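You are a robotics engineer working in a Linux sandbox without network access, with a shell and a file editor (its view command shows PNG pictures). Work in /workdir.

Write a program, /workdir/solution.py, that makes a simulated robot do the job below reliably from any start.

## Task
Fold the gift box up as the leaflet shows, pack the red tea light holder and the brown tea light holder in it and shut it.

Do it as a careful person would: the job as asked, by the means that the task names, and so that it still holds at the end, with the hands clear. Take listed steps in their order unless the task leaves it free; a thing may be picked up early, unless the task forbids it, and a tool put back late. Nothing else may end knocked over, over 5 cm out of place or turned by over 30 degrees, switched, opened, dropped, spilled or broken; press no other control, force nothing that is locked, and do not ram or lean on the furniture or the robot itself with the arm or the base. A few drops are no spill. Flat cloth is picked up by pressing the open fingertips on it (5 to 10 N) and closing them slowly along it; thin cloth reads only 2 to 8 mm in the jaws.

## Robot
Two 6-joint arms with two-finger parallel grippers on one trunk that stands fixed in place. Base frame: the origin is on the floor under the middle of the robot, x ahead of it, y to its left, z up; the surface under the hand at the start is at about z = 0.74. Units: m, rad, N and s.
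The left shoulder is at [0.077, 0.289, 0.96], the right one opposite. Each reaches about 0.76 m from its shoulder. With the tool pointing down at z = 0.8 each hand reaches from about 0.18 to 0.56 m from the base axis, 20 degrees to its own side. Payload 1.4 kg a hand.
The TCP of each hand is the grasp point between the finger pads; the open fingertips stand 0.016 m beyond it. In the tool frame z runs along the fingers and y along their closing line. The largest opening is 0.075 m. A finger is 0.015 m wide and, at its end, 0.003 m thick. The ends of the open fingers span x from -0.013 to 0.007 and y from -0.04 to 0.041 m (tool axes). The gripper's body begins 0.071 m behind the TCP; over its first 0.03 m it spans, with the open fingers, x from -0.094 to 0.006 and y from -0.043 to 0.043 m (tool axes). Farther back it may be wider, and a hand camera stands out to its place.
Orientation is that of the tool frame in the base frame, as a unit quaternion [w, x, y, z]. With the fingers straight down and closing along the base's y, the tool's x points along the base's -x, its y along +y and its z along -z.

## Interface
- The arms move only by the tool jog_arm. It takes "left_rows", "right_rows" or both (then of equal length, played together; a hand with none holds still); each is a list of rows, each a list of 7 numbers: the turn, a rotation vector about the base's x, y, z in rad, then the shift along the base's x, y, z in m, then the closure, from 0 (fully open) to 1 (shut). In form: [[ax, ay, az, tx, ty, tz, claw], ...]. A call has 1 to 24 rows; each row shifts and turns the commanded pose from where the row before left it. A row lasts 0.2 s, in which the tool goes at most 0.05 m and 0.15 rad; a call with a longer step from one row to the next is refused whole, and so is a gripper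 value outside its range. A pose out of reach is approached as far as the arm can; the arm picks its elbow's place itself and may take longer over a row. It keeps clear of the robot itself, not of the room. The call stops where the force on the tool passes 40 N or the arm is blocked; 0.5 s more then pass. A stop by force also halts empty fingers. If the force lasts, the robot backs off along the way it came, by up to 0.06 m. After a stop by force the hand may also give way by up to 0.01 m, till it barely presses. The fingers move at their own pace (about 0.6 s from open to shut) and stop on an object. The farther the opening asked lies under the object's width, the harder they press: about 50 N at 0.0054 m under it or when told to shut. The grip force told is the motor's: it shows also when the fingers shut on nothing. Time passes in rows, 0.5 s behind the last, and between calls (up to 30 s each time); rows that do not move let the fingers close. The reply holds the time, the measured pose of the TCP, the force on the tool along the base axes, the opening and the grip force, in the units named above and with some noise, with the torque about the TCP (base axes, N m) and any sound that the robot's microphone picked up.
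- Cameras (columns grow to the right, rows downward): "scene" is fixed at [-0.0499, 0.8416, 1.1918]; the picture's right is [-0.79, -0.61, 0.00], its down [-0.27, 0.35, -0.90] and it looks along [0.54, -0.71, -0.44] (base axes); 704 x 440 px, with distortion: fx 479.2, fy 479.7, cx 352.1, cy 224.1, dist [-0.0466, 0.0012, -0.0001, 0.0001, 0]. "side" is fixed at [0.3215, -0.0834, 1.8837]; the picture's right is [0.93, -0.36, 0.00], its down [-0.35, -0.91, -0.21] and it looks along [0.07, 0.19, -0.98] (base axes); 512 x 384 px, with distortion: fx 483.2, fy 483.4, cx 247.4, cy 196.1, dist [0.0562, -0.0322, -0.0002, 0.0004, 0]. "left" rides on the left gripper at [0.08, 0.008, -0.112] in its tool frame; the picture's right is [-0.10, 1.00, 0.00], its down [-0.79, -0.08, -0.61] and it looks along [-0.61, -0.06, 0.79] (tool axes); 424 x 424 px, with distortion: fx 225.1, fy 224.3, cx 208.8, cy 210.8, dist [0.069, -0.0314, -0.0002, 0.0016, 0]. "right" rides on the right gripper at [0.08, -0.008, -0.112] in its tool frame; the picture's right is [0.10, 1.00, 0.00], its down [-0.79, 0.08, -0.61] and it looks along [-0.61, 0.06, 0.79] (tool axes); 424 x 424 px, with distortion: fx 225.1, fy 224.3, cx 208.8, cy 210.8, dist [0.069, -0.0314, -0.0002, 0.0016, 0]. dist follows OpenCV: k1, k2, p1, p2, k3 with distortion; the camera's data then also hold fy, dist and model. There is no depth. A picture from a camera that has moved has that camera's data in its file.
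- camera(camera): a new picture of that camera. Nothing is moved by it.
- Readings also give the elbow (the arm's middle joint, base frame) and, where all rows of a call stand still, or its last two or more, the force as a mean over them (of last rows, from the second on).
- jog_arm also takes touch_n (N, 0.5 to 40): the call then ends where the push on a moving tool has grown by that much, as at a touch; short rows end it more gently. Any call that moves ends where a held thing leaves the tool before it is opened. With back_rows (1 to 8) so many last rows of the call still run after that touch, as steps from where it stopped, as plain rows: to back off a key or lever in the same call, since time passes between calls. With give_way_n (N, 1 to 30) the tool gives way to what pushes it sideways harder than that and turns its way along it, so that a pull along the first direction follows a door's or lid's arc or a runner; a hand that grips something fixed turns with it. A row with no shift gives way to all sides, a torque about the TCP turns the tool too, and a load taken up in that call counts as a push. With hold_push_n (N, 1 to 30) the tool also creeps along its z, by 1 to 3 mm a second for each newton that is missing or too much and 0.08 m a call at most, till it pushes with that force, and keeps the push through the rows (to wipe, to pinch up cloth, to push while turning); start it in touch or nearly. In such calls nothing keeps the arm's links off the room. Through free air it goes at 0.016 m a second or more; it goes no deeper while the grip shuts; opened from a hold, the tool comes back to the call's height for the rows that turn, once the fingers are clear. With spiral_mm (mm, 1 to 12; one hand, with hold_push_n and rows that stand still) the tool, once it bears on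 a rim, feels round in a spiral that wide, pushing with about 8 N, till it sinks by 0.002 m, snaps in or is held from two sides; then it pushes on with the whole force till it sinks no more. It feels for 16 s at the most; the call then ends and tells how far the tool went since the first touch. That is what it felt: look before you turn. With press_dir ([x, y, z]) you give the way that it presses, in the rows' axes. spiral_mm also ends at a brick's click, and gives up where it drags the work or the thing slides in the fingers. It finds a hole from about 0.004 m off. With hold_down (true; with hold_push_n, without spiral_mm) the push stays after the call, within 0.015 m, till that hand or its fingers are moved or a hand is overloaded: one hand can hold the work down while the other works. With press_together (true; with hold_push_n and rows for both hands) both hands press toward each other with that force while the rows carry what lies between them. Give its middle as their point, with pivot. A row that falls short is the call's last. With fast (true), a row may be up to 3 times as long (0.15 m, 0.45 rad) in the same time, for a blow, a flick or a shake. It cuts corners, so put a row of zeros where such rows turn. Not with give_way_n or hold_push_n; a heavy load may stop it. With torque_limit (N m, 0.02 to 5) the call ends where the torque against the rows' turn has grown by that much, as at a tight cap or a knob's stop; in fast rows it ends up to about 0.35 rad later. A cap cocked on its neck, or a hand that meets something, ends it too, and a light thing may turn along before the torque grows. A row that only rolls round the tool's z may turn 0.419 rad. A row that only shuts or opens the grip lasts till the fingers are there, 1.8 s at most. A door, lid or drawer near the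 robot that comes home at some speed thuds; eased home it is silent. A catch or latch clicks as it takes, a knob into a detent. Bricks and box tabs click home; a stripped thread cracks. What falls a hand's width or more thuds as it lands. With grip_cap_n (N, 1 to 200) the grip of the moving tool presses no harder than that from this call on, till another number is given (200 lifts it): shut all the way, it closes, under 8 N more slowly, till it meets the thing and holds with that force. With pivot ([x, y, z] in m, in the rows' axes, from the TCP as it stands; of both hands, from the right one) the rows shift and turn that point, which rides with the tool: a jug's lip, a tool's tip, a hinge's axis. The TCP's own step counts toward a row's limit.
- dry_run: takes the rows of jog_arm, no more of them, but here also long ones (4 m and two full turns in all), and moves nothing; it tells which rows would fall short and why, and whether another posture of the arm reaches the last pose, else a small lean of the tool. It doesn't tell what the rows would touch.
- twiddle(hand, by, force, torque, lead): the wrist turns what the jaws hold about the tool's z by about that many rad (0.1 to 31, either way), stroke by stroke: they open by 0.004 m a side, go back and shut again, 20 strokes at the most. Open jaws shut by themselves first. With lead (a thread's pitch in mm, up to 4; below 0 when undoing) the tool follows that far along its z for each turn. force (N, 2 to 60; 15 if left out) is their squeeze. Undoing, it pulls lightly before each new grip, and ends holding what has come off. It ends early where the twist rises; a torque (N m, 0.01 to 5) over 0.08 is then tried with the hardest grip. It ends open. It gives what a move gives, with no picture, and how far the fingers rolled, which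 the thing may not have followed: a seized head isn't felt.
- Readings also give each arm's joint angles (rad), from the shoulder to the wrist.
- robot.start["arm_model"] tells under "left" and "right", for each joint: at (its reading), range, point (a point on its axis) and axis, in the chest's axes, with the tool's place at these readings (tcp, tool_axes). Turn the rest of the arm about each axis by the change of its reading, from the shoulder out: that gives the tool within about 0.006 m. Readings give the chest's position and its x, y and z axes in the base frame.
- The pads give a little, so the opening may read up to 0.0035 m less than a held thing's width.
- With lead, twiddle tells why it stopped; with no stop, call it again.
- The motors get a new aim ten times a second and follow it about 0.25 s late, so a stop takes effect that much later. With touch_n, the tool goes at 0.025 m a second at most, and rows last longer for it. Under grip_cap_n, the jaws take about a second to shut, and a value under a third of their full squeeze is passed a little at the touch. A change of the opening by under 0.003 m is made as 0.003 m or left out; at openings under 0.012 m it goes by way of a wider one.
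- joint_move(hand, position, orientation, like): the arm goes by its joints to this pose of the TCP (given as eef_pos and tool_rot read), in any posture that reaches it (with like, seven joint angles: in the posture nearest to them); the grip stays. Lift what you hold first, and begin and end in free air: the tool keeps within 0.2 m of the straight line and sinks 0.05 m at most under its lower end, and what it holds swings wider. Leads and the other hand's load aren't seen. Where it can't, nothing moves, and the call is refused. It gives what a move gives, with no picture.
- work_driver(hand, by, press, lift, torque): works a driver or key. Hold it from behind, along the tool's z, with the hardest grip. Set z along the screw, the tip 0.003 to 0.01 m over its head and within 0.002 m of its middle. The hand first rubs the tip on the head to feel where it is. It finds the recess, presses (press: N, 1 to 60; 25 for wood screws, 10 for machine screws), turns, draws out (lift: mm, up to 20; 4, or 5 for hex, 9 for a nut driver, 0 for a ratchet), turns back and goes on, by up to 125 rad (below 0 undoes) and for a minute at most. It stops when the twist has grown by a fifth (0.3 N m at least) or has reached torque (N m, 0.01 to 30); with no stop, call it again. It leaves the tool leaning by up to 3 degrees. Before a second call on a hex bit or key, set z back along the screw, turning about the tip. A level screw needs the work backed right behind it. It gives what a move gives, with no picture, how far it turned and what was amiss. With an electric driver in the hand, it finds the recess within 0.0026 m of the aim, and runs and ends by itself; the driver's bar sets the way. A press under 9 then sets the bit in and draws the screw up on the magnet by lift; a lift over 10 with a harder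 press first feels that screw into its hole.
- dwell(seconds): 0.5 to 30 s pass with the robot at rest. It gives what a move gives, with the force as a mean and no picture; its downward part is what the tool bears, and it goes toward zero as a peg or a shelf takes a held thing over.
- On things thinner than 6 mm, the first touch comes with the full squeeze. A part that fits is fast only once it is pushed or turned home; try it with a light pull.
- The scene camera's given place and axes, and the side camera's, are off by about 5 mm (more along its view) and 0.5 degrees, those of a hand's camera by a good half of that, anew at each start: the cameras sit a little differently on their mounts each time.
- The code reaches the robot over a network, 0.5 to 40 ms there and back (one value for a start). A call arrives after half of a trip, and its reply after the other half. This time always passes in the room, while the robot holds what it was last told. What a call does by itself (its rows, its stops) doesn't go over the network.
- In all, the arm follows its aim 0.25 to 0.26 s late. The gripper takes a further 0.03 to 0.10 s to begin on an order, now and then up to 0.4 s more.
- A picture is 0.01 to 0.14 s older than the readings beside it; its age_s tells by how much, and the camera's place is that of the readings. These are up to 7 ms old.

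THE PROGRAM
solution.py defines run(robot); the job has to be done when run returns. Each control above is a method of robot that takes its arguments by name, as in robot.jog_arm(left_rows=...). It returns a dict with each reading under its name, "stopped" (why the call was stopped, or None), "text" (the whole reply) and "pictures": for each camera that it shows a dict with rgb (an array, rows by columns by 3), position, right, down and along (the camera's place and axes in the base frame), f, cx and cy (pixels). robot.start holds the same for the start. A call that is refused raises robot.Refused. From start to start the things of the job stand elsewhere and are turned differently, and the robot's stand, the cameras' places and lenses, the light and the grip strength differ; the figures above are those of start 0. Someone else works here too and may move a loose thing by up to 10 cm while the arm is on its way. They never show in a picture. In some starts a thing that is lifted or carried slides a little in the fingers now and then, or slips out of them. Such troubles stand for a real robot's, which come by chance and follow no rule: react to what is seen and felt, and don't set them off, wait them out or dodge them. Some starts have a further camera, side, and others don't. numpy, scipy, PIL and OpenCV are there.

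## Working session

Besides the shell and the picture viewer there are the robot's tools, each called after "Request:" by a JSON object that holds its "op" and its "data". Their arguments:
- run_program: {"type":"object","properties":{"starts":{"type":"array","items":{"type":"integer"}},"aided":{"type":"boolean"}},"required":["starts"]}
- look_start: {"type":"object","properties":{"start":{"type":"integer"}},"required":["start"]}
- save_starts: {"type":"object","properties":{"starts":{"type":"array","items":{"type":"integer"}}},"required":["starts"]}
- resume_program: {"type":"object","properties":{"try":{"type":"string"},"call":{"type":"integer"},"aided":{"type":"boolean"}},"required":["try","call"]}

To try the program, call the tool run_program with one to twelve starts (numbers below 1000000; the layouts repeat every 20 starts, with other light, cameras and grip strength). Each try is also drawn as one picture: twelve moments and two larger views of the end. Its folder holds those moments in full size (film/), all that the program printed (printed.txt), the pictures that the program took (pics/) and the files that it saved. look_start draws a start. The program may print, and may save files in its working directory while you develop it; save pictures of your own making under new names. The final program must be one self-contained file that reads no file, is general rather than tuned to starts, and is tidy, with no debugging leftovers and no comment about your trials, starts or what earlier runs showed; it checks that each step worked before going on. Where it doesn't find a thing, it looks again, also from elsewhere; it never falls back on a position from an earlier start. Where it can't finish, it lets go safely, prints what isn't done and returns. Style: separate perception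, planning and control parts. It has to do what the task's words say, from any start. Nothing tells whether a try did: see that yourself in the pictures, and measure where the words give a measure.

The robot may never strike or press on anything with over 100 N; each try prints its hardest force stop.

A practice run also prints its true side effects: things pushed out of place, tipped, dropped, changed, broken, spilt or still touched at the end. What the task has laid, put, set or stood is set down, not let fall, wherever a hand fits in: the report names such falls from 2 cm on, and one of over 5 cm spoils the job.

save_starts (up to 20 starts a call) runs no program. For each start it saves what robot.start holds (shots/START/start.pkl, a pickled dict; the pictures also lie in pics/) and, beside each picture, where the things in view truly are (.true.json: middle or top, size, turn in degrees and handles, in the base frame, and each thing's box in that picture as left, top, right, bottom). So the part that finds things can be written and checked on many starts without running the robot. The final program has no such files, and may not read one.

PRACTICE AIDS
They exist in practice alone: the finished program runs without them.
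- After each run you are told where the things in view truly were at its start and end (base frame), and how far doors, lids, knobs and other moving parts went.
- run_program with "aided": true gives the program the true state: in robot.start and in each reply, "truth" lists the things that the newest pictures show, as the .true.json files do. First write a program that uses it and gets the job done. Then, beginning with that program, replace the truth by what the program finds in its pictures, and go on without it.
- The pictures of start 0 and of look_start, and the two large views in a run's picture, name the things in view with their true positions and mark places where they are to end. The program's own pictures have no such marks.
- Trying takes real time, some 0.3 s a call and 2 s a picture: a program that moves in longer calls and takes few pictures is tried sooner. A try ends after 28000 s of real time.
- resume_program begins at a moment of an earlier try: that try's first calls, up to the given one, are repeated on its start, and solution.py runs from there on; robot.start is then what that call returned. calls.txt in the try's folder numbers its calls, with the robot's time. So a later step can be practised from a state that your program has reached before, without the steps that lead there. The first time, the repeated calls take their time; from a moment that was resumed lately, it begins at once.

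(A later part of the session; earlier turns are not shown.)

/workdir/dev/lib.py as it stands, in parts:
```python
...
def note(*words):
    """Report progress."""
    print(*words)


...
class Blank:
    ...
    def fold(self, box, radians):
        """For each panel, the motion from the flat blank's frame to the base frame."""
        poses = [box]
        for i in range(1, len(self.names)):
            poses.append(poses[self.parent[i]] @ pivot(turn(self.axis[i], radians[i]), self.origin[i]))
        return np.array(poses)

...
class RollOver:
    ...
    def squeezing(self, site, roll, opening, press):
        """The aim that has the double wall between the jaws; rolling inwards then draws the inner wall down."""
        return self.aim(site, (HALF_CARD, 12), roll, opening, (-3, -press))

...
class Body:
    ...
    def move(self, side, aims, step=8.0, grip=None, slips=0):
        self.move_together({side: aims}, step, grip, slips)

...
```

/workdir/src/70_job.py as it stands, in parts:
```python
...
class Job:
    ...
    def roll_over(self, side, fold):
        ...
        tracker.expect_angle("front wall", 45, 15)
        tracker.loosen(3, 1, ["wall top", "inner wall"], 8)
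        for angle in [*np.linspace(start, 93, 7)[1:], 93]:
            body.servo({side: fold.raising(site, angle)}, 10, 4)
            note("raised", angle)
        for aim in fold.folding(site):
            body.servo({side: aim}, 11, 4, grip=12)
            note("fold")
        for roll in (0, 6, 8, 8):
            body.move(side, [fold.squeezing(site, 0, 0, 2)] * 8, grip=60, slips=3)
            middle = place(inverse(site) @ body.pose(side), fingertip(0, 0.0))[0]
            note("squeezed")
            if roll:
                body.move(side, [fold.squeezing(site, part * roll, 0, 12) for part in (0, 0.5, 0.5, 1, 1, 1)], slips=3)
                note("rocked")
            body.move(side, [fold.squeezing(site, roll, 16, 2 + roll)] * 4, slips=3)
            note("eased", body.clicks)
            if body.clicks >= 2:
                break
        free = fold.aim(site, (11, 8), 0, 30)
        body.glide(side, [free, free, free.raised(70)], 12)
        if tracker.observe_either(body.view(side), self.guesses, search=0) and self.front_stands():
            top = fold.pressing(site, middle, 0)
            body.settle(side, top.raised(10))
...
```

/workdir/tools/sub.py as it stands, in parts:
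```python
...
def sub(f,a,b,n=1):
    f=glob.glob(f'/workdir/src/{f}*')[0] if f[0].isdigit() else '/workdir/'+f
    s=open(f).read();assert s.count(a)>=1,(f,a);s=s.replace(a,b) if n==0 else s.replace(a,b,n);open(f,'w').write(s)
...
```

```bash
cd /workdir; for r in $(ls runs | tail -2); do N=99 tools/g $r | grep -v "raised [2-7]\| in -\|look l"; done
```

```text
391 plan right 0 RollOver(flip=-1, pitch=-12, along=-13, roll=-42, turn=40) [-31. 20. 1] | l [11 -
401 start | r [-12 -193 4] w30 g0 | I17
403 under | r [-14. -170 2. ] F[0 0 1] w30 g0 | I17
408 lifted | r [-13 -114 78. ] F[0 2 1] w30 g0 | F50 T10 I30
413 in 2 | r [-16 -124 19] F[0 1 0] w24 g0 | F27 T3 I19
414 in 2 | r [-13. -123 19] w24 g0 | F27 T3 I19
415 in 2 | r [-12 -123 19] F[0 0 1] w24 g0 | F27 T3 I19
416 clamped | r [-12 -119 25] w2 g59 | F32 T13 I4
420 turned | r [-13. -118 24] F[1 0 -9] w2 g59 | F31 T28 I4
421 turned | r [-13 -124 14] F[1 0 -9] w3 g59 | F16 T68
422 turned | r [-12 -124 8] F[1 -1 -9] w2 g59 | F6 T97 I5
423 turned | r [-13 -124 8] F[2 -1 -13] w2 g59 | F4 T111 I15
424 held | r [-13 -123 8] F[2 -1 -13] w2 g59 | F3 T111 I15
425 back | r [-13 -126 15] F[0 1 -1] w2 g59 | F11 T73 I8
428 look r q0.91/0.92 j[0 -1 -1] F=12~(12) T=69~(66) I=10~(11) err [0 -9 -1]
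430 look r q0.95/0.94 j[1 -2 -1] F=12(12) T=67~(66) I=7(11) err [-1 -8 -1]
432 look r q0.92/0.97 j[-1 0 -1] T=66(66) I=6(11) err [-1 -7 -1]
432 === MARK C t 1250 F12 T66 I11 (346, 107, 1, 16.0, 0)
432 carry right 1 Grasp(foot=array([329.6, -151.5, 740. ]), yaw=np.float64(15.0), pitch=0) Grasp(foot=arra
436 holder [1 -3 0. ] | r [-80 -239 88] w75 g0 | F12 T66 I11
439 holder [-0 1 0. ] | r [-80 -242 42] w75 g0 | F12 T66 I11
441 down | r [-86 -242 4] w75 g0 | F12 T66 I11
442 gripped | r [-85 -241 4] F[0 0 2] w55 g26 | F12 T66 I11
449 set | r [-100 -307 4] F[0 0 -1] w55 g26 | F12 T66 I11
452 slide left Pinch(name='near side', flip=-1, pitch=0, along=0) [312. 32.] 15 0 | r [-94 -304 193
462 plan right 0 RollOver(flip=-1, pitch=12, along=0, roll=-42, turn=0.0) [0. 54 4. ] | l [-29 -31. 
470 look r q0.80/0.90 j[4 -3 2] I=7(11) err [-2 -10 -1]
473 start | r [-1 -129 4] w75 g0 | F12 T66 I11
479 raised 93 | r [-0 -83 40] F[1 3 4] w75 g0 | F87 T64 I11
480 raised 93 | r [0 -81 41] F[1 3 3] w75 g0 | F91 T62 LF97 RF94 I11
481 fold | r [1 -80 43] F[1 4 3] w62 g2 | F91 T62 LF97 RF94 I11
482 fold | r [1 -80 43] F[0 4 2] w47 g1 | F91 T62 LF97 RF94 I11
483 fold | r [1 -80 44] F[-1 4 -1] w43 g2 | F91 T62 LF97 RF94 I11
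484 fold | r [1 -80. 43] F[-1 4 -4] w41 g2 | F91 T70 LF97 RF94 I20
485 fold | r [0. -79 32] F[-1 3 -6] w38 g1 | F91 T91 LF94 RF94 I27
486 slip 2 | r [-1 -83 31] w29 g4 | F91 T98 I35
488 fold | r [-0 -82 30] F[-2 3 -8] w29 g3 | F90 T98 I35
489 slip 3 | r [-4 -87 27] w29 g2 | F90 T98 I41
491 fold | r [-3 -87 23] F[-1 4 -10] w27 g4 | F90 T98 I48
492 fold | r [-5 -87 12] F[-1 5 -10] w27 g5 | F90 T98 I56
493 fold | r [-6 -87 9] F[0 6 -10] w27 g6 | F90 T98 I57
494 squeezed | r [-5 -82 9] F[1 3 -1] w8 g38 | F90 T69 I111
495 eased 0 | r [-5. -87 8] F[1 3 0] w16 g4 | F90 T73 I98
496 squeezed | r [-4 -82 8] F[1 3 -1] w9 g17 | F90 T70 I110
497 rocked | r [-5 -82 9] F[1 2 -10] w9 g59 | F90 T74 I107
498 eased 2 | r [-1 -88 6] F[1 3 -5] w16 g0 | F90 T80 I99
500 look r q0.86/0.97 j[0 5 0] T=88(80) I=91(99) err [-3 -5 -1]
500 look r q0.42/0.87 j[0 0 0] F=52~(90) T=54(80) I=55~(99) LF=83(90) R=85(90) RF=82(90) err [-2 -3 -1]
504 pressed 2 | r [3 -81 51. ] w0 g44 | F89 T87 I92
510 === MARK R t 1430 F89 T87 I92 (305, 41, 0, 16.0, 0)
wall 183 clock 1429 n 511
445 plan right 0 RollOver(flip=-1, pitch=-12, along=-13, roll=-42, turn=28) [-31. 20. 1] | l [-108 
457 start | r [-12 -194 4] w30 g0 | I4 T10
459 under | r [-13 -172 2] F[0 0 1] w30 g0 | I4 T10
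464 lifted | r [-15 -115 76] F[1 0 2] w30 g0 | I12 T21 F51
469 in 2 | r [-15 -125 20] F[0 1 -1] w24 g0 | I6 T12 F27
470 in 2 | r [-12 -124 19] w24 g0 | I6 T12 F27
471 in 2 | r [-13 -123 19] F[0 -1 1] w24 g0 | I6 T12 F27
472 clamped | r [-12 -118 24] F[0 -2 3] w2 g56 | I2 T14 F33
476 turned | r [-12 -121 19] F[-1 -2 -5] w3 g56 | I2 T34 F24
477 turned | r [-13 -125 13] F[0 -2 -7] w3 g56 | I2 T63 F15
478 turned | r [-15 -127 6. ] F[0 -1 -8] w2 g57 | I4 T92 F4
479 turned | r [-16 -127 7] F[1 -1 -12] w2 g56 | I11 T106
480 held | r [-16 -126 7] F[1 -2 -12] w2 g56 | I9 T108
481 back | r [-16 -125 16. ] w2 g56 | I5 T74 F12
484 look r q0.77/0.94 j[3 -5 -2] F=15~(14) T=67~(63) I=5~(5) RB=97~(84) err [7 10 2]
486 look r q0.91/0.97 j[2 -2 0] F=16~(14) T=67~(63) I=-1(5) RB=94~(84) err [5 11 2]
488 look r q0.91/0.98 j[-2 2 0] F=16(14) T=66(63) I=-2(5) RB=94~(84) err [6 11 2]
488 === MARK C t 1335 I5 T63 F14 (338, 122, 0, -2.0, 0)
488 slide left Pinch(name='far side', flip=1, pitch=0, along=0) [312. 131.] 0 0 | r [2 -93 144] w7
499 plan right 0 RollOver(flip=-1, pitch=12, along=0, roll=-42, turn=0.0) [0. 54 4. ] | l [37. -41 
506 look r q0.64/0.70 j[1 -2 1] T=-3(63) I=-1(5) R=85(90) err [2 11 2]
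510 start | r [-0 -126 3] w75 g0 | I5 T63 F14
515 raised 80 | r [-4. -92 35] F[1 3 4] w75 g0 | I5 T63 F70
516 raised 93 | r [-1 -81 43] F[1 4 3] w75 g0 | I5 T61 F91 RF93 LF96
517 raised 93 | r [-1 -81. 44] F[2 5 1] w75 g0 | I5 T61 F91 RF93 LF96
518 fold | r [-1 -79 44] F[2 5 0] w61 g1 | I5 T61 F91 RF96 LF96
519 fold | r [-0 -79 43] F[2 5 0] w48 g1 | I5 T61 F91 RF99 LF96
520 fold | r [-0 -80 44] F[2 5 -3] w42 g2 | I6 T64 F91 RF97 LF96
521 fold | r [0 -80 42] F[1 4 -5] w42 g1 | I12 T79 F91 RF97 LF98
522 fold | r [0 -81 38] F[0 4 -9] w36 g1 | I16 T96 F91 RF94 LF94
523 fold | r [0 -80 34] F[0 3 -12] w30 g8 | I29 T98 F91 RF93 LF93
524 fold | r [1 -80 12] F[0 3 -12] w28 g3 | I56 T98 F91
525 fold | r [1 -80 8] F[0 3 -9] w28 g4 | I58 T98 F90
526 fold | r [1 -80 7] F[0 3 -9] w28 g5 | I58 T98 F90
527 squeezed | r [2 -76 5] F[0 2 -1] w9 g42 | I110 T70 F90
528 eased 0 | r [2 -80 7] F[0 3 -2] w16 g1 | I109 T70 F90
529 squeezed | r [2 -76 7. ] F[0 3 -2] w8 g56 | I109 T71 F90
530 rocked | r [3. -76 8] F[-1 2 -13] w9 g56 | I105 T75 F90
531 eased 2 | r [5 -81 7] F[-1 3 -10] w16 g2 | I98 T81 F90
533 look r q0.82/0.97 j[-3 0 -2] T=88(81) I=91(98) err [2 11 2]
533 look r q0.34/0.85 j[0 0 0] F=52~(90) T=54(81) I=55~(98) LF=83(90) R=85(89) RF=81(90) err [1 10 1]
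538 pressed 2 | r [-0 -78. 50] w0 g44 | I88 T91 F89
543 === MARK R t 1450 I88 T91 F89 (312, 125, 0, -1.0, 0)
wall 111 clock 1450 n 544
```

```bash
cd /workdir && sed -i 's/for roll in (0, 6, 8, 8):/for roll in (6, 6, 8, 8, 8):/' src/70_job.py && cat > /tmp/e.py <<'EOF'
from sub import *
sub('70','''            if roll:
                body.move(side, [fold.squeezing(site, part * roll, 0, 12) for part in (0, 0.5, 0.5, 1, 1, 1)], slips=3)
                note("rocked")
''','''            body.move(side, [fold.squeezing(site, part * roll, 0, 12) for part in (0, 0.5, 0.5, 1, 1, 1)], slips=3)
            note("rocked")
''')
EOF
PYTHONPATH=tools python3 /tmp/e.py; python3 tools/build.py; cp dev/whole.py solution.py; cat solution.py
```

```text
import sys;sys.path.insert(0,'/workdir/dev')
from harness import *
@guarded
def run(robot):
    H.cheat=False
    drive(robot)
```

Request:
{"op": "run_program", "data": {"starts": [41,42,45,46,47,49,51,52,53,55,60,74], "aided": true}}

```text
start 41: the program ran to its end; ended at 2196 s after 848 calls; force stops 2, the hardest at 40 N; side effects: none; picture: runs/095_start41/film.png
truly, at the start (base frame, m): gift box middle [0.297, 0.16, 0.741], turned 23.0 degrees; tea light holder middle [0.224, -0.11, 0.749], turned -166.0 degrees; gift box inside top [0.297, 0.161, 0.743], turned 23.0 degrees; tea light holder middle [0.432, -0.137, 0.749], turned 95.0 degrees; gift box back wall middle [0.256, 0.257, 0.741], turned to -0.0 degrees (shut 90.0, open 0.0); gift box right back ear middle [0.358, 0.299, 0.741], turned to 0.0 degrees (shut 90.0, open 0.0); gift box right side middle [0.399, 0.203, 0.741], turned to 0.0 degrees (shut 90.0, open 0.0); mill collar middle [0.255, -0.388, 0.748], turned -90.0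 degrees; gift box leaflet middle [0.527, 0.167, 0.887], turned -91.0 degrees; mill knob middle [0.355, -0.388, 0.75], turned -90.0 degrees; gift box lid middle [0.217, 0.349, 0.741], turned to -0.0 degrees (shut 90.0, open 0.0); gift box left back ear middle [0.154, 0.213, 0.741], turned to 0.0 degrees (shut 90.0, open 0.0); gift box right lid wing middle [0.308, 0.391, 0.741], turned to 0.0 degrees (shut 90.0, open 0.0); mill foot middle [0.405, -0.508, 0.827], turned -90.0 degrees; mill head middle [0.335, -0.293, 0.759], turned -90.0 degrees; gift box left side middle [0.195, 0.116, 0.741], turned to 0.0 degrees (shut 90.0, open 0.0)
truly, at the end (base frame, m): gift box middle [0.354, 0.036, 0.741], turned 1.0 degrees; tea light holder middle [0.313, 0.034, 0.752], turned 163.0 degrees; gift box inside top [0.354, 0.038, 0.743], turned 1.0 degrees; tea light holder middle [0.387, 0.037, 0.752], turned -41.0 degrees; gift box wall top middle [0.356, -0.043, 0.789], turned to 93.3 degrees (shut 90.0, open 0.0); gift box lid middle [0.354, 0.043, 0.789], turned to 92.9 degrees (shut 90.0, open 0.0); gift box lid flap middle [0.355, -0.034, 0.769], turned to 86.7 degrees (shut 90.0, open 0.0); gift box inner wall middle [0.356, -0.039, 0.765], turned to 85.9 degrees (shut 90.0, open 0.0); gift box front wall middle [0.356, -0.046, 0.766], turned to 89.4 degrees (shut 90.0, open 0.0); gift box right front ear middle [0.413, -0.042, 0.766], turned to 89.6 degrees (shut 90.0, open 0.0); gift box left front ear middle [0.298, -0.043, 0.766], turned to 89.6 degrees (shut 90.0, open 0.0); gift box right lid wing middle [0.435, 0.041, 0.771], turned to 95.0 degrees (shut 90.0, open 0.0); gift box right side middle [0.441, 0.037, 0.766], turned to 89.6 degrees (shut 90.0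, open 0.0); gift box left lid wing middle [0.273, 0.039, 0.771], turned to 90.8 degrees (shut 90.0, open 0.0); gift box left side middle [0.268, 0.035, 0.766], turned to 89.6 degrees (shut 90.0, open 0.0); pyramid post middle [0.29, 0.542, 0.8], turned -90.0 degrees
truly, parts that move: gift box back wall turns from 90 (shut) to 0 (open) degrees: -0 at the start, -0.6 to 90.5 on the way, 87.4 at the end; gift box right back ear turns from 90 (shut) to 0 (open) degrees: 0 at the start, -34.9 to 140.3 on the way, 89.4 at the end; gift box right side turns from 90 (shut) to 0 (open) degrees: 0 at the start, 0 to 148.2 on the way, 89.6 at the end; gift box lid turns from 90 (shut) to 0 (open) degrees: -0 at the start, -0.4 to 92.9 on the way, 92.9 at the end; gift box left back ear turns from 90 (shut) to 0 (open) degrees: 0 at the start, -27.9 to 138.9 on the way, 89.4 at the end; gift box right lid wing turns from 90 (shut) to 0 (open) degrees: 0 at the start, 0 to 159.1 on the way, 95 at the end; gift box left side turns from 90 (shut) to 0 (open) degrees: 0 at the start, 0 to 146.7 on the way, 89.6 at the end; gift box front wall turns from 90 (shut) to 0 (open) degrees: -0 at the start, -0.2 to 90.7 on the way, 89.4 at the end

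start 42: the program ran to its end; ended at 2577 s after 1046 calls; force stops 0; side effects: none; picture: runs/095_start42/film.png
truly, at the start (base frame, m): gift box middle [0.336, 0.161, 0.741], turned -8.0 degrees; tea light holder middle [0.25, -0.086, 0.749], turned 34.0 degrees; gift box inside top [0.336, 0.163, 0.743], turned -8.0 degrees; tea light holder middle [0.476, -0.152, 0.749], turned 171.0 degrees; gift box leaflet middle [0.583, 0.202, 0.887], turned -90.0 degrees; gift box back wall middle [0.351, 0.266, 0.741], turned to -0.0 degrees (shut 90.0, open 0.0); gift box right back ear middle [0.46, 0.25, 0.741], turned to 0.0 degrees (shut 90.0, open 0.0); gift box right side middle [0.445, 0.145, 0.741], turned to 0.0 degrees (shut 90.0, open 0.0); gift box lid middle [0.366, 0.366, 0.741], turned to 0.0 degrees (shut 90.0, open 0.0); gift box left back ear middle [0.242, 0.282, 0.741], turned to 0.0 degrees (shut 90.0, open 0.0); gift box left side middle [0.226, 0.177, 0.741], turned to 0.0 degrees (shut 90.0, open 0.0); gift box right lid wing middle [0.466, 0.354, 0.741], turned to 0.0 degrees (shut 90.0, open 0.0); gift box front wall middle [0.321, 0.057, 0.741], turned to -0.0 degrees (shut 90.0, open 0.0); mill collar middle [0.305, -0.338, 0.748], turned -90.0 degrees; gift box right front ear middle [0.43, 0.039, 0.741], turned to -0.0 degrees (shut 90.0, open 0.0); gift box wall top middle [0.317, 0.03, 0.741], turned to -0.0 degrees (shut 90.0, open 0.0)
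truly, at the end (base frame, m): gift box middle [0.39, 0.081, 0.741], turned -2.0 degrees; tea light holder middle [0.347, 0.083, 0.752], turned 65.0 degrees; gift box inside top [0.39, 0.082, 0.743], turned -2.0 degrees; tea light holder middle [0.427, 0.079, 0.752], turned -129.0 degrees; gift box back wall middle [0.393, 0.163, 0.766], turned to 87.4 degrees (shut 90.0, open 0.0); gift box right back ear middle [0.452, 0.157, 0.766], turned to 89.4 degrees (shut 90.0, open 0.0); gift box lid middle [0.39, 0.088, 0.789], turned to 93.1 degrees (shut 90.0, open 0.0); gift box left back ear middle [0.333, 0.161, 0.766], turned to 89.4 degrees (shut 90.0, open 0.0); gift box leaflet middle [0.583, 0.202, 0.887], turned -90.0 degrees; gift box right lid wing middle [0.47, 0.082, 0.77], turned to 97.1 degrees (shut 90.0, open 0.0); gift box right side middle [0.476, 0.077, 0.766], turned to 89.7 degrees (shut 90.0, open 0.0); gift box left lid wing middle [0.31, 0.088, 0.77], turned to 96.5 degrees (shut 90.0, open 0.0); gift box left side middle [0.303, 0.084, 0.766], turned to 89.7 degrees (shut 90.0, open 0.0); gift box wall top middle [0.387, 0.002, 0.789], turned to 94.5 degrees (shut 90.0, open 0.0); gift box lid flap middle [0.387, 0.01, 0.768], turned to 86.5 degrees (shut 90.0, open 0.0); gift box inner wall middle [0.387, 0.006, 0.765], turned to 84.7 degrees (shut 90.0, open 0.0)
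truly, parts that move: gift box back wall turns from 90 (shut) to 0 (open) degrees: -0 at the start, -1.2 to 90.5 on the way, 87.4 at the end; gift box right back ear turns from 90 (shut) to 0 (open) degrees: 0 at the start, -27.9 to 139.8 on the way, 89.4 at the end; gift box right side turns from 90 (shut) to 0 (open) degrees: 0 at the start, 0 to 146.5 on the way, 89.7 at the end; gift box lid turns from 90 (shut) to 0 (open) degrees: 0 at the start, -0.4 to 93.1 on the way, 93.1 at the end; gift box left back ear turns from 90 (shut) to 0 (open) degrees: 0 at the start, -27.9 to 139.7 on the way, 89.4 at the end; gift box left side turns from 90 (shut) to 0 (open) degrees: 0 at the start, 0 to 146.4 on the way, 89.7 at the end; gift box right lid wing turns from 90 (shut) to 0 (open) degrees: 0 at the start, 0 to 162.8 on the way, 97.1 at the end; gift box front wall turns from 90 (shut) to 0 (open) degrees: -0 at the start, -0.1 to 90.7 on the way, 89.4 at the end

start 45: the program ran to its end; ended at 2236 s after 843 calls; force stops 0; side effects: none; picture: runs/095_start45/film.png
truly, at the start (base frame, m): gift box middle [0.285, 0.052, 0.741], turned 20.0 degrees; tea light holder middle [0.197, -0.238, 0.749], turned 79.0 degrees; gift box inside top [0.285, 0.053, 0.743], turned 20.0 degrees; tea light holder middle [0.354, -0.233, 0.749], turned 151.0 degrees; pyramid post middle [0.29, 0.442, 0.8], turned -90.0 degrees; pyramid post middle [0.29, 0.502, 0.8], turned -90.0 degrees; mill head middle [0.335, -0.393, 0.759], turned -90.0 degrees; pyramid post middle [0.29, 0.562, 0.8], turned -90.0 degrees; turned tree middle [0.195, 0.477, 0.765], turned -90.0 degrees; gift box right lid wing middle [0.31, 0.282, 0.741], turned to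 0.0 degrees (shut 90.0, open 0.0); top cross middle [0.392, 0.492, 0.745], turned -90.0 degrees; mill knob middle [0.355, -0.488, 0.75], turned -90.0 degrees; gift box lid flap middle [0.184, 0.336, 0.741], turned to 0.0 degrees (shut 90.0, open 0.0); maple band middle [0.225, -0.393, 0.746], turned -90.0 degrees; turned tree middle [0.195, 0.537, 0.765], turned -90.0 degrees; mill collar middle [0.255, -0.488, 0.748], turned -90.0 degrees
truly, at the end (base frame, m): gift box middle [0.33, -0.15, 0.741], turned -7.0 degrees; tea light holder middle [0.283, -0.134, 0.752], turned 60.0 degrees; gift box inside top [0.33, -0.149, 0.743], turned -7.0 degrees; tea light holder middle [0.365, -0.143, 0.752], turned 24.0 degrees; mill collar middle [0.255, -0.488, 0.748], turned -90.0 degrees; gift box lid flap middle [0.356, 0.075, 0.876], turned to 67.4 degrees (shut 90.0, open 0.0); gift box left lid wing middle [0.269, 0.029, 0.818], turned to 94.2 degrees (shut 90.0, open 0.0); gift box lid middle [0.35, 0.031, 0.803], turned to 39.3 degrees (shut 90.0, open 0.0); mill knob middle [0.355, -0.488, 0.75], turned -90.0 degrees; gift box left back ear middle [0.279, -0.062, 0.766], turned to 82.4 degrees (shut 90.0, open 0.0); maple band middle [0.225, -0.393, 0.746], turned -90.0 degrees; gift box left side middle [0.244, -0.14, 0.766], turned to 89.2 degrees (shut 90.0, open 0.0); gift box right lid wing middle [0.429, 0.011, 0.818], turned to 96.2 degrees (shut 90.0, open 0.0); mill head middle [0.335, -0.393, 0.759], turned -90.0 degrees; gift box back wall middle [0.342, -0.045, 0.744], turned to 7.0 degrees (shut 90.0, open 0.0); gift box right back ear middle [0.399, -0.076, 0.766], turned to 83.1 degrees (shut 90.0, open 0.0)
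truly, parts that move: gift box right lid wing turns from 90 (shut) to 0 (open) degrees: 0 at the start, 0 to 161.1 on the way, 96.2 at the end; gift box lid flap turns from 90 (shut) to 0 (open) degrees: 0 at the start, 0 to 111.3 on the way, 67.4 at the end; gift box lid turns from 90 (shut) to 0 (open) degrees: -0 at the start, -0.5 to 80.7 on the way, 39.3 at the end; gift box left front ear turns from 90 (shut) to 0 (open) degrees: -0 at the start, -24.9 to 140.5 on the way, 90.6 at the end; gift box right back ear turns from 90 (shut) to 0 (open) degrees: 0 at the start, -25.4 to 140.2 on the way, 83.1 at the end; gift box inner wall turns from 90 (shut) to 0 (open) degrees: 0 at the start, 0 to 110.5 on the way, 89.9 at the end; gift box wall top turns from 90 (shut) to 0 (open) degrees: -0 at the start, -0.1 to 101 on the way, 89.3 at the end; gift box back wall turns from 90 (shut) to 0 (open) degrees: -0 at the start, -1.1 to 90.5 on the way, 7 at the end

start 46: the program ran to its end; ended at 2119 s after 831 calls; force stops 1, the hardest at 40 N; side effects: none; picture: runs/095_start46/film.png
truly, at the start (base frame, m): gift box middle [0.379, 0.205, 0.741], turned 19.0 degrees; tea light holder middle [0.348, -0.036, 0.749], turned 4.0 degrees; gift box inside top [0.379, 0.206, 0.743], turned 19.0 degrees; tea light holder middle [0.361, -0.128, 0.749], turned 15.0 degrees; gift box left back ear middle [0.241, 0.269, 0.741], turned to 0.0 degrees (shut 90.0, open 0.0); gift box back wall middle [0.346, 0.305, 0.741], turned to -0.0 degrees (shut 90.0, open 0.0); gift box left side middle [0.274, 0.169, 0.741], turned to 0.0 degrees (shut 90.0, open 0.0); gift box left lid wing middle [0.217, 0.371, 0.741], turned to 0.0 degrees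 (shut 90.0, open 0.0); gift box lid middle [0.314, 0.4, 0.741], turned to -0.0 degrees (shut 90.0, open 0.0); gift box right back ear middle [0.45, 0.339, 0.741], turned to 0.0 degrees (shut 90.0, open 0.0); gift box right side middle [0.484, 0.24, 0.741], turned to 0.0 degrees (shut 90.0, open 0.0); gift box left front ear middle [0.309, 0.068, 0.741], turned to -0.0 degrees (shut 90.0, open 0.0); gift box front wall middle [0.413, 0.104, 0.741], turned to -0.0 degrees (shut 90.0, open 0.0); gift box right lid wing middle [0.408, 0.435, 0.741], turned to 0.0 degrees (shut 90.0, open 0.0); maple band middle [0.325, -0.243, 0.746], turned -90.0 degrees; gift box wall top middle [0.422, 0.078, 0.741], turned to -0.0 degrees (shut 90.0, open 0.0)
truly, at the end (base frame, m): gift box middle [0.407, 0.082, 0.741], turned -2.0 degrees; tea light holder middle [0.371, 0.088, 0.752], turned 1.0 degrees; gift box inside top [0.407, 0.083, 0.743], turned -2.0 degrees; tea light holder middle [0.445, 0.082, 0.752], turned 177.0 degrees; gift box wall top middle [0.404, 0.003, 0.789], turned to 94.0 degrees (shut 90.0, open 0.0); gift box lid middle [0.407, 0.089, 0.788], turned to 93.7 degrees (shut 90.0, open 0.0); gift box lid flap middle [0.405, 0.012, 0.767], turned to 86.0 degrees (shut 90.0, open 0.0); gift box inner wall middle [0.405, 0.007, 0.765], turned to 85.2 degrees (shut 90.0, open 0.0); gift box front wall middle [0.404, 0.0, 0.766], turned to 89.4 degrees (shut 90.0, open 0.0); gift box right front ear middle [0.462, 0.002, 0.766], turned to 89.6 degrees (shut 90.0, open 0.0); gift box right lid wing middle [0.487, 0.084, 0.769], turned to 94.8 degrees (shut 90.0, open 0.0); gift box left front ear middle [0.347, 0.005, 0.766], turned to 89.6 degrees (shut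 90.0, open 0.0); gift box right side middle [0.494, 0.079, 0.766], turned to 89.7 degrees (shut 90.0, open 0.0); gift box left lid wing middle [0.326, 0.089, 0.769], turned to 92.1 degrees (shut 90.0, open 0.0); gift box left side middle [0.32, 0.084, 0.766], turned to 89.7 degrees (shut 90.0, open 0.0); gift box back wall middle [0.41, 0.164, 0.766], turned to 87.5 degrees (shut 90.0, open 0.0)
truly, parts that move: gift box left back ear turns from 90 (shut) to 0 (open) degrees: 0 at the start, -27.7 to 140.4 on the way, 89.4 at the end; gift box back wall turns from 90 (shut) to 0 (open) degrees: -0 at the start, -0.4 to 90.5 on the way, 87.5 at the end; gift box left side turns from 90 (shut) to 0 (open) degrees: 0 at the start, 0 to 146 on the way, 89.7 at the end; gift box left lid wing turns from 90 (shut) to 0 (open) degrees: 0 at the start, 0 to 154 on the way, 92.1 at the end; gift box lid turns from 90 (shut) to 0 (open) degrees: -0 at the start, -0.4 to 93.7 on the way, 93.7 at the end; gift box right back ear turns from 90 (shut) to 0 (open) degrees: 0 at the start, -45.4 to 140.1 on the way, 89.4 at the end; gift box right side turns from 90 (shut) to 0 (open) degrees: 0 at the start, 0 to 150.8 on the way, 89.7 at the end; gift box left front ear turns from 90 (shut) to 0 (open) degrees: -0 at the start, -27.7 to 140.4 on the way, 89.6 at the end

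start 47: the program ran to its end; ended at 2641 s after 1024 calls; force stops 0; side effects: none; picture: runs/095_start47/film.png
truly, at the start (base frame, m): gift box middle [0.27, 0.169, 0.741], turned 1.0 degrees; tea light holder middle [0.193, -0.068, 0.749], turned -67.0 degrees; gift box inside top [0.27, 0.171, 0.743], turned 1.0 degrees; tea light holder middle [0.313, -0.106, 0.749], turned 39.0 degrees; gift box inner wall middle [0.272, 0.009, 0.741], turned to 0.0 degrees (shut 90.0, open 0.0); gift box wall top middle [0.271, 0.036, 0.741], turned to -0.0 degrees (shut 90.0, open 0.0); gift box front wall middle [0.271, 0.063, 0.741], turned to -0.0 degrees (shut 90.0, open 0.0); gift box leaflet middle [0.526, 0.208, 0.887], turned -89.0 degrees; gift box back wall middle [0.269, 0.275, 0.741], turned to -0.0 degrees (shut 90.0, open 0.0); gift box right back ear middle [0.379, 0.275, 0.741], turned to 0.0 degrees (shut 90.0, open 0.0); gift box right front ear middle [0.381, 0.063, 0.741], turned to -0.0 degrees (shut 90.0, open 0.0); gift box left front ear middle [0.16, 0.06, 0.741], turned to -0.0 degrees (shut 90.0, open 0.0); gift box right side middle [0.38, 0.17, 0.741], turned to 0.0 degrees (shut 90.0, open 0.0); gift box lid middle [0.267, 0.375, 0.741], turned to 0.0 degrees (shut 90.0, open 0.0); gift box right lid wing middle [0.368, 0.379, 0.741], turned to 0.0 degrees (shut 90.0, open 0.0); gift box left back ear middle [0.158, 0.273, 0.741], turned to 0.0 degrees (shut 90.0, open 0.0)
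truly, at the end (base frame, m): gift box middle [0.347, 0.147, 0.741], turned -1.0 degrees; tea light holder middle [0.311, 0.153, 0.752], turned -97.0 degrees; gift box inside top [0.347, 0.148, 0.743], turned -1.0 degrees; tea light holder middle [0.39, 0.148, 0.752], turned 116.0 degrees; gift box lid middle [0.347, 0.154, 0.788], turned to 93.4 degrees (shut 90.0, open 0.0); gift box wall top middle [0.346, 0.068, 0.789], turned to 94.5 degrees (shut 90.0, open 0.0); gift box lid flap middle [0.346, 0.076, 0.768], turned to 86.3 degrees (shut 90.0, open 0.0); gift box right lid wing middle [0.427, 0.149, 0.77], turned to 95.3 degrees (shut 90.0, open 0.0); gift box inner wall middle [0.346, 0.072, 0.765], turned to 84.7 degrees (shut 90.0, open 0.0); gift box front wall middle [0.346, 0.065, 0.766], turned to 89.4 degrees (shut 90.0, open 0.0); gift box right side middle [0.434, 0.145, 0.766], turned to 89.7 degrees (shut 90.0, open 0.0); gift box left lid wing middle [0.266, 0.152, 0.77], turned to 92.9 degrees (shut 90.0, open 0.0); gift box back wall middle [0.349, 0.229, 0.766], turned to 87.4 degrees (shut 90.0, open 0.0); gift box left front ear middle [0.288, 0.069, 0.766], turned to 89.6 degrees (shut 90.0, open 0.0); gift box left side middle [0.261, 0.148, 0.766], turned to 89.7 degrees (shut 90.0, open 0.0); gift box right back ear middle [0.408, 0.224, 0.766], turned to 89.4 degrees (shut 90.0, open 0.0)
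truly, parts that move: gift box inner wall turns from 90 (shut) to 0 (open) degrees: 0 at the start, -1.6 to 109.9 on the way, 84.7 at the end; gift box wall top turns from 90 (shut) to 0 (open) degrees: -0 at the start, -0 to 118.6 on the way, 94.5 at the end; gift box front wall turns from 90 (shut) to 0 (open) degrees: -0 at the start, -0.2 to 91.1 on the way, 89.4 at the end; gift box back wall turns from 90 (shut) to 0 (open) degrees: -0 at the start, -1 to 90.5 on the way, 87.4 at the end; gift box right back ear turns from 90 (shut) to 0 (open) degrees: 0 at the start, -27.8 to 139.6 on the way, 89.4 at the end; gift box right front ear turns from 90 (shut) to 0 (open) degrees: -0 at the start, -27.8 to 139.4 on the way, 89.6 at the end; gift box left front ear turns from 90 (shut) to 0 (open) degrees: -0 at the start, -21.8 to 139.8 on the way, 89.6 at the end; gift box right side turns from 90 (shut) to 0 (open) degrees: 0 at the start, 0 to 148 on the way, 89.7 at the end

start 49: the program ran to its end; ended at 2674 s after 995 calls; force stops 0; side effects: none; picture: runs/095_start49/film.png
truly, at the start (base frame, m): gift box middle [0.334, 0.186, 0.741], turned -8.0 degrees; tea light holder middle [0.246, -0.05, 0.749], turned -122.0 degrees; gift box inside top [0.334, 0.188, 0.743], turned -8.0 degrees; tea light holder middle [0.456, -0.096, 0.749], turned -74.0 degrees; mill foot middle [0.455, -0.458, 0.827], turned -90.0 degrees; gift box back wall middle [0.348, 0.291, 0.741], turned to -0.0 degrees (shut 90.0, open 0.0); pepper mill leaflet middle [0.583, -0.458, 0.887], turned -90.0 degrees; mill knob middle [0.405, -0.338, 0.75], turned -90.0 degrees; gift box left side middle [0.224, 0.202, 0.741], turned to 0.0 degrees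 (shut 90.0, open 0.0); gift box left back ear middle [0.239, 0.306, 0.741], turned to 0.0 degrees (shut 90.0, open 0.0); mill collar middle [0.305, -0.338, 0.748], turned -90.0 degrees; gift box right side middle [0.443, 0.171, 0.741], turned to 0.0 degrees (shut 90.0, open 0.0); gift box right back ear middle [0.458, 0.275, 0.741], turned to 0.0 degrees (shut 90.0, open 0.0); gift box front wall middle [0.319, 0.082, 0.741], turned to -0.0 degrees (shut 90.0, open 0.0); gift box lid middle [0.362, 0.391, 0.741], turned to 0.0 degrees (shut 90.0, open 0.0); gift box left front ear middle [0.209, 0.095, 0.741], turned to -0.0 degrees (shut 90.0, open 0.0)
truly, at the end (base frame, m): gift box middle [0.392, 0.071, 0.741], turned 1.0 degrees; tea light holder middle [0.347, 0.073, 0.752], turned -77.0 degrees; gift box inside top [0.392, 0.073, 0.743], turned 1.0 degrees; tea light holder middle [0.428, 0.075, 0.752], turned 152.0 degrees; gift box wall top middle [0.393, -0.008, 0.789], turned to 91.4 degrees (shut 90.0, open 0.0); gift box front wall middle [0.393, -0.011, 0.766], turned to 89.4 degrees (shut 90.0, open 0.0); gift box inner wall middle [0.393, -0.004, 0.766], turned to 87.7 degrees (shut 90.0, open 0.0); gift box right front ear middle [0.451, -0.007, 0.766], turned to 89.6 degrees (shut 90.0, open 0.0); gift box left front ear middle [0.336, -0.008, 0.766], turned to 89.6 degrees (shut 90.0, open 0.0); gift box right side middle [0.479, 0.072, 0.766], turned to 89.3 degrees (shut 90.0, open 0.0); gift box lid flap middle [0.389, 0.279, 0.909], turned to 61.3 degrees (shut 90.0, open 0.0); gift box left side middle [0.306, 0.07, 0.766], turned to 89.3 degrees (shut 90.0, open 0.0); gift box left lid wing middle [0.309, 0.224, 0.847], turned to 92.7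 degrees (shut 90.0, open 0.0); gift box lid middle [0.39, 0.237, 0.833], turned to 7.1 degrees (shut 90.0, open 0.0); gift box right lid wing middle [0.47, 0.226, 0.847], turned to 97.5 degrees (shut 90.0, open 0.0); mill head middle [0.385, -0.243, 0.759], turned -90.0 degrees
truly, parts that move: gift box back wall turns from 90 (shut) to 0 (open) degrees: -0 at the start, -0.4 to 90.5 on the way, 42.8 at the end; gift box left side turns from 90 (shut) to 0 (open) degrees: 0 at the start, 0 to 145.6 on the way, 89.3 at the end; gift box left back ear turns from 90 (shut) to 0 (open) degrees: 0 at the start, -26.7 to 139.6 on the way, 85.6 at the end; gift box right side turns from 90 (shut) to 0 (open) degrees: 0 at the start, 0 to 156.4 on the way, 89.3 at the end; gift box right back ear turns from 90 (shut) to 0 (open) degrees: 0 at the start, -64.3 to 139.7 on the way, 85.7 at the end; gift box front wall turns from 90 (shut) to 0 (open) degrees: -0 at the start, -0.1 to 90.9 on the way, 89.4 at the end; gift box lid turns from 90 (shut) to 0 (open) degrees: 0 at the start, -0.3 to 20.3 on the way, 7.1 at the end; gift box left front ear turns from 90 (shut) to 0 (open) degrees: -0 at the start, -26.7 to 139.4 on the way, 89.6 at the end

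start 51: the program ran to its end; ended at 2450 s after 924 calls; force stops 0; side effects: none; picture: runs/095_start51/film.png
truly, at the start (base frame, m): gift box middle [0.389, 0.175, 0.741], turned 4.0 degrees; tea light holder middle [0.292, -0.126, 0.749], turned 93.0 degrees; gift box inside top [0.389, 0.177, 0.743], turned 4.0 degrees; tea light holder middle [0.441, -0.125, 0.749], turned 115.0 degrees; gift box left back ear middle [0.272, 0.273, 0.741], turned to 0.0 degrees (shut 90.0, open 0.0); gift box back wall middle [0.382, 0.281, 0.741], turned to -0.0 degrees (shut 90.0, open 0.0); gift box left side middle [0.279, 0.168, 0.741], turned to 0.0 degrees (shut 90.0, open 0.0); maple band middle [0.325, -0.243, 0.746], turned -90.0 degrees; gift box left lid wing middle [0.274, 0.377, 0.741], turned to 0.0 degrees (shut 90.0, open 0.0); gift box lid middle [0.375, 0.381, 0.741], turned to 0.0 degrees (shut 90.0, open 0.0); gift box inner wall middle [0.4, 0.016, 0.741], turned to 0.0 degrees (shut 90.0, open 0.0); mill head middle [0.435, -0.243, 0.759], turned -90.0 degrees; gift box left front ear middle [0.286, 0.06, 0.741], turned to -0.0 degrees (shut 90.0, open 0.0); gift box wall top middle [0.399, 0.042, 0.741], turned to -0.0 degrees (shut 90.0, open 0.0); gift box right back ear middle [0.492, 0.288, 0.741], turned to 0.0 degrees (shut 90.0, open 0.0); gift box front wall middle [0.397, 0.07, 0.741], turned to -0.0 degrees (shut 90.0, open 0.0)
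truly, at the end (base frame, m): gift box middle [0.411, 0.059, 0.741], turned 0.0 degrees; tea light holder middle [0.37, 0.065, 0.752], turned 154.0 degrees; gift box inside top [0.411, 0.061, 0.743], turned 0.0 degrees; gift box lid middle [0.411, 0.065, 0.787], turned to 92.2 degrees (shut 90.0, open 0.0); gift box left lid wing middle [0.33, 0.062, 0.768], turned to 92.7 degrees (shut 90.0, open 0.0); gift box left side middle [0.324, 0.059, 0.766], turned to 89.4 degrees (shut 90.0, open 0.0); gift box left back ear middle [0.351, 0.137, 0.766], turned to 89.6 degrees (shut 90.0, open 0.0); gift box back wall middle [0.41, 0.141, 0.766], turned to 89.6 degrees (shut 90.0, open 0.0); gift box wall top middle [0.411, -0.019, 0.789], turned to 91.6 degrees (shut 90.0, open 0.0); gift box lid flap middle [0.411, -0.012, 0.765], turned to 87.9 degrees (shut 90.0, open 0.0); gift box inner wall middle [0.411, -0.015, 0.766], turned to 87.5 degrees (shut 90.0, open 0.0); gift box left front ear middle [0.353, -0.019, 0.766], turned to 89.6 degrees (shut 90.0, open 0.0); gift box right back ear middle [0.47, 0.138, 0.766], turned to 89.6 degrees (shut 90.0, open 0.0); gift box front wall middle [0.411, -0.023, 0.766], turned to 89.4 degrees (shut 90.0, open 0.0); gift box right side middle [0.497, 0.06, 0.766], turned to 89.4 degrees (shut 90.0, open 0.0); gift box right front ear middle [0.469, -0.019, 0.766], turned to 89.6 degrees (shut 90.0, open 0.0)
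truly, parts that move: gift box left back ear turns from 90 (shut) to 0 (open) degrees: 0 at the start, -18.4 to 140.2 on the way, 89.6 at the end; gift box back wall turns from 90 (shut) to 0 (open) degrees: -0 at the start, -1.3 to 90.5 on the way, 89.6 at the end; gift box left side turns from 90 (shut) to 0 (open) degrees: 0 at the start, 0 to 142.6 on the way, 89.4 at the end; gift box left lid wing turns from 90 (shut) to 0 (open) degrees: 0 at the start, 0 to 155.2 on the way, 92.7 at the end; gift box lid turns from 90 (shut) to 0 (open) degrees: 0 at the start, -0.3 to 92.2 on the way, 92.2 at the end; gift box inner wall turns from 90 (shut) to 0 (open) degrees: 0 at the start, -0.1 to 107.7 on the way, 87.5 at the end; gift box left front ear turns from 90 (shut) to 0 (open) degrees: -0 at the start, -18.5 to 140 on the way, 89.6 at the end; gift box wall top turns from 90 (shut) to 0 (open) degrees: -0 at the start, -0.1 to 108.2 on the way, 91.6 at the end

start 52: the program ran to its end; ended at 1498 s after 589 calls; force stops 0; side effects: gift inner is still touched; picture: runs/095_start52/film.png
truly, at the start (base frame, m): gift box middle [0.321, -0.036, 0.741], turned -5.0 degrees; tea light holder middle [0.281, -0.3, 0.749], turned -21.0 degrees; gift box inside top [0.321, -0.035, 0.743], turned -5.0 degrees; tea light holder middle [0.558, -0.246, 0.749], turned -75.0 degrees; gift box back wall middle [0.329, 0.069, 0.741], turned to -0.0 degrees (shut 90.0, open 0.0); gift box left back ear middle [0.219, 0.077, 0.741], turned to 0.0 degrees (shut 90.0, open 0.0); gift box left side middle [0.211, -0.028, 0.741], turned to 0.0 degrees (shut 90.0, open 0.0); gift box inner wall middle [0.308, -0.196, 0.741], turned to 0.0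 degrees (shut 90.0, open 0.0); maple band middle [0.275, -0.393, 0.746], turned -90.0 degrees; gift box wall top middle [0.31, -0.169, 0.741], turned to -0.0 degrees (shut 90.0, open 0.0); mill head middle [0.385, -0.393, 0.759], turned -90.0 degrees; gift box front wall middle [0.313, -0.142, 0.741], turned to -0.0 degrees (shut 90.0, open 0.0); gift box lid middle [0.337, 0.169, 0.741], turned to 0.0 degrees (shut 90.0, open 0.0); gift box left lid wing middle [0.238, 0.18, 0.741], turned to 0.0 degrees (shut 90.0, open 0.0); gift box left front ear middle [0.202, -0.135, 0.741], turned to -0.0 degrees (shut 90.0, open 0.0); gift box right back ear middle [0.439, 0.06, 0.741], turned to 0.0 degrees (shut 90.0, open 0.0)
truly, at the end (base frame, m): gift box middle [0.333, -0.035, 0.742], turned -3.0 degrees; tea light holder middle [0.281, -0.3, 0.749], turned -21.0 degrees; gift box inside top [0.333, -0.034, 0.743], turned -3.0 degrees; tea light holder middle [0.558, -0.246, 0.749], turned -75.0 degrees; gift box inner wall middle [0.326, -0.18, 0.772], turned to 4.8 degrees (shut 90.0, open 0.0); gift box wall top middle [0.327, -0.166, 0.749], turned to 49.7 degrees (shut 90.0, open 0.0); gift box left front ear middle [0.27, -0.114, 0.767], turned to 83.2 degrees (shut 90.0, open 0.0); gift box front wall middle [0.328, -0.141, 0.744], turned to 5.6 degrees (shut 90.0, open 0.0); gift box right front ear middle [0.387, -0.12, 0.766], turned to 82.2 degrees (shut 90.0, open 0.0); gift box left side middle [0.245, -0.031, 0.766], turned to 86.6 degrees (shut 90.0, open 0.0); gift box right side middle [0.42, -0.04, 0.766], turned to 88.7 degrees (shut 90.0, open 0.0); gift box left back ear middle [0.276, 0.049, 0.767], turned to 82.5 degrees (shut 90.0, open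 0.0); gift box right back ear middle [0.397, 0.043, 0.766], turned to 83.2 degrees (shut 90.0, open 0.0); maple band middle [0.275, -0.393, 0.746], turned -90.0 degrees; mill head middle [0.385, -0.393, 0.759], turned -90.0 degrees; gift box back wall middle [0.338, 0.07, 0.742], turned to -0.1 degrees (shut 90.0, open 0.0)
truly, parts that move: gift box back wall turns from 90 (shut) to 0 (open) degrees: -0 at the start, -0.6 to 0.4 on the way, -0.1 at the end; gift box left back ear turns from 90 (shut) to 0 (open) degrees: 0 at the start, -33.6 to 139.5 on the way, 82.5 at the end; gift box left side turns from 90 (shut) to 0 (open) degrees: 0 at the start, 0 to 147.9 on the way, 86.6 at the end; gift box inner wall turns from 90 (shut) to 0 (open) degrees: 0 at the start, 0 to 18.4 on the way, 4.8 at the end; gift box wall top turns from 90 (shut) to 0 (open) degrees: -0 at the start, -0.1 to 108 on the way, 49.7 at the end; gift box front wall turns from 90 (shut) to 0 (open) degrees: -0 at the start, -0.2 to 50 on the way, 5.6 at the end; gift box lid turns from 90 (shut) to 0 (open) degrees: 0 at the start, -0.1 to 0.3 on the way, 0.1 at the end; gift box left lid wing turns from 90 (shut) to 0 (open) degrees: 0 at the start, 0 to 0.2 on the way, 0.1 at the end

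start 53: the program ran to its end; ended at 2442 s after 955 calls; force stops 0; side effects: none; picture: runs/095_start53/film.png
truly, at the start (base frame, m): gift box middle [0.236, 0.131, 0.741], turned 2.0 degrees; tea light holder middle [0.283, -0.149, 0.749], turned -130.0 degrees; gift box inside top [0.236, 0.132, 0.743], turned 2.0 degrees; tea light holder middle [0.451, -0.105, 0.749], turned -72.0 degrees; gift box right side middle [0.346, 0.135, 0.741], turned to 0.0 degrees (shut 90.0, open 0.0); mill foot middle [0.405, -0.458, 0.827], turned -90.0 degrees; pepper mill leaflet middle [0.533, -0.458, 0.887], turned -90.0 degrees; gift box right front ear middle [0.35, 0.027, 0.741], turned to -0.0 degrees (shut 90.0, open 0.0); mill barrel middle [0.39, -0.663, 0.775], turned -90.0 degrees; gift box right back ear middle [0.342, 0.24, 0.741], turned to 0.0 degrees (shut 90.0, open 0.0); gift box front wall middle [0.24, 0.025, 0.741], turned to -0.0 degrees (shut 90.0, open 0.0); gift box leaflet middle [0.533, 0.202, 0.887], turned -90.0 degrees; gift box back wall middle [0.232, 0.236, 0.741], turned to -0.0 degrees (shut 90.0, open 0.0); gift box wall top middle [0.241, -0.002, 0.741], turned to -0.0 degrees (shut 90.0, open 0.0); gift box inner wall middle [0.242, -0.029, 0.741], turned to 0.0 degrees (shut 90.0, open 0.0); mill knob middle [0.355, -0.338, 0.75], turned -90.0 degrees
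truly, at the end (base frame, m): gift box middle [0.36, 0.093, 0.741], turned 0.0 degrees; tea light holder middle [0.321, 0.094, 0.752], turned -86.0 degrees; gift box inside top [0.36, 0.095, 0.743], turned 0.0 degrees; tea light holder middle [0.393, 0.095, 0.752], turned -43.0 degrees; gift box back wall middle [0.359, 0.175, 0.766], turned to 90.0 degrees (shut 90.0, open 0.0); gift box right back ear middle [0.419, 0.172, 0.766], turned to 89.6 degrees (shut 90.0, open 0.0); gift box leaflet middle [0.533, 0.202, 0.887], turned -90.0 degrees; gift box left back ear middle [0.299, 0.172, 0.766], turned to 89.6 degrees (shut 90.0, open 0.0); gift box lid middle [0.36, 0.098, 0.787], turned to 92.2 degrees (shut 90.0, open 0.0); gift box right lid wing middle [0.439, 0.096, 0.768], turned to 98.3 degrees (shut 90.0, open 0.0); gift box right side middle [0.446, 0.094, 0.766], turned to 89.4 degrees (shut 90.0, open 0.0); gift box left lid wing middle [0.279, 0.096, 0.768], turned to 93.7 degrees (shut 90.0, open 0.0); gift box left side middle [0.273, 0.093, 0.766], turned to 89.4 degrees (shut 90.0, open 0.0); gift box wall top middle [0.36, 0.015, 0.79], turned to 90.5 degrees (shut 90.0, open 0.0); gift box lid flap middle [0.36, 0.022, 0.764], turned to 88.0 degrees (shut 90.0, open 0.0); gift box inner wall middle [0.36, 0.019, 0.766], turned to 88.7 degrees (shut 90.0, open 0.0)
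truly, parts that move: gift box right side turns from 90 (shut) to 0 (open) degrees: 0 at the start, 0 to 146.9 on the way, 89.4 at the end; gift box right front ear turns from 90 (shut) to 0 (open) degrees: -0 at the start, -28.7 to 139.6 on the way, 89.6 at the end; gift box right back ear turns from 90 (shut) to 0 (open) degrees: 0 at the start, -28.6 to 139.9 on the way, 89.6 at the end; gift box front wall turns from 90 (shut) to 0 (open) degrees: -0 at the start, -0.2 to 90.8 on the way, 89.4 at the end; gift box back wall turns from 90 (shut) to 0 (open) degrees: -0 at the start, -0.8 to 90.5 on the way, 90 at the end; gift box wall top turns from 90 (shut) to 0 (open) degrees: -0 at the start, -0 to 114.5 on the way, 90.5 at the end; gift box inner wall turns from 90 (shut) to 0 (open) degrees: 0 at the start, -1 to 109.1 on the way, 88.7 at the end; gift box left side turns from 90 (shut) to 0 (open) degrees: -0 at the start, -0 to 146.3 on the way, 89.4 at the end

start 55: the program did not end by itself; ended at 1477 s after 583 calls; force stops 1, the hardest at 40 N; side effects: none; picture: runs/095_start55/film.png
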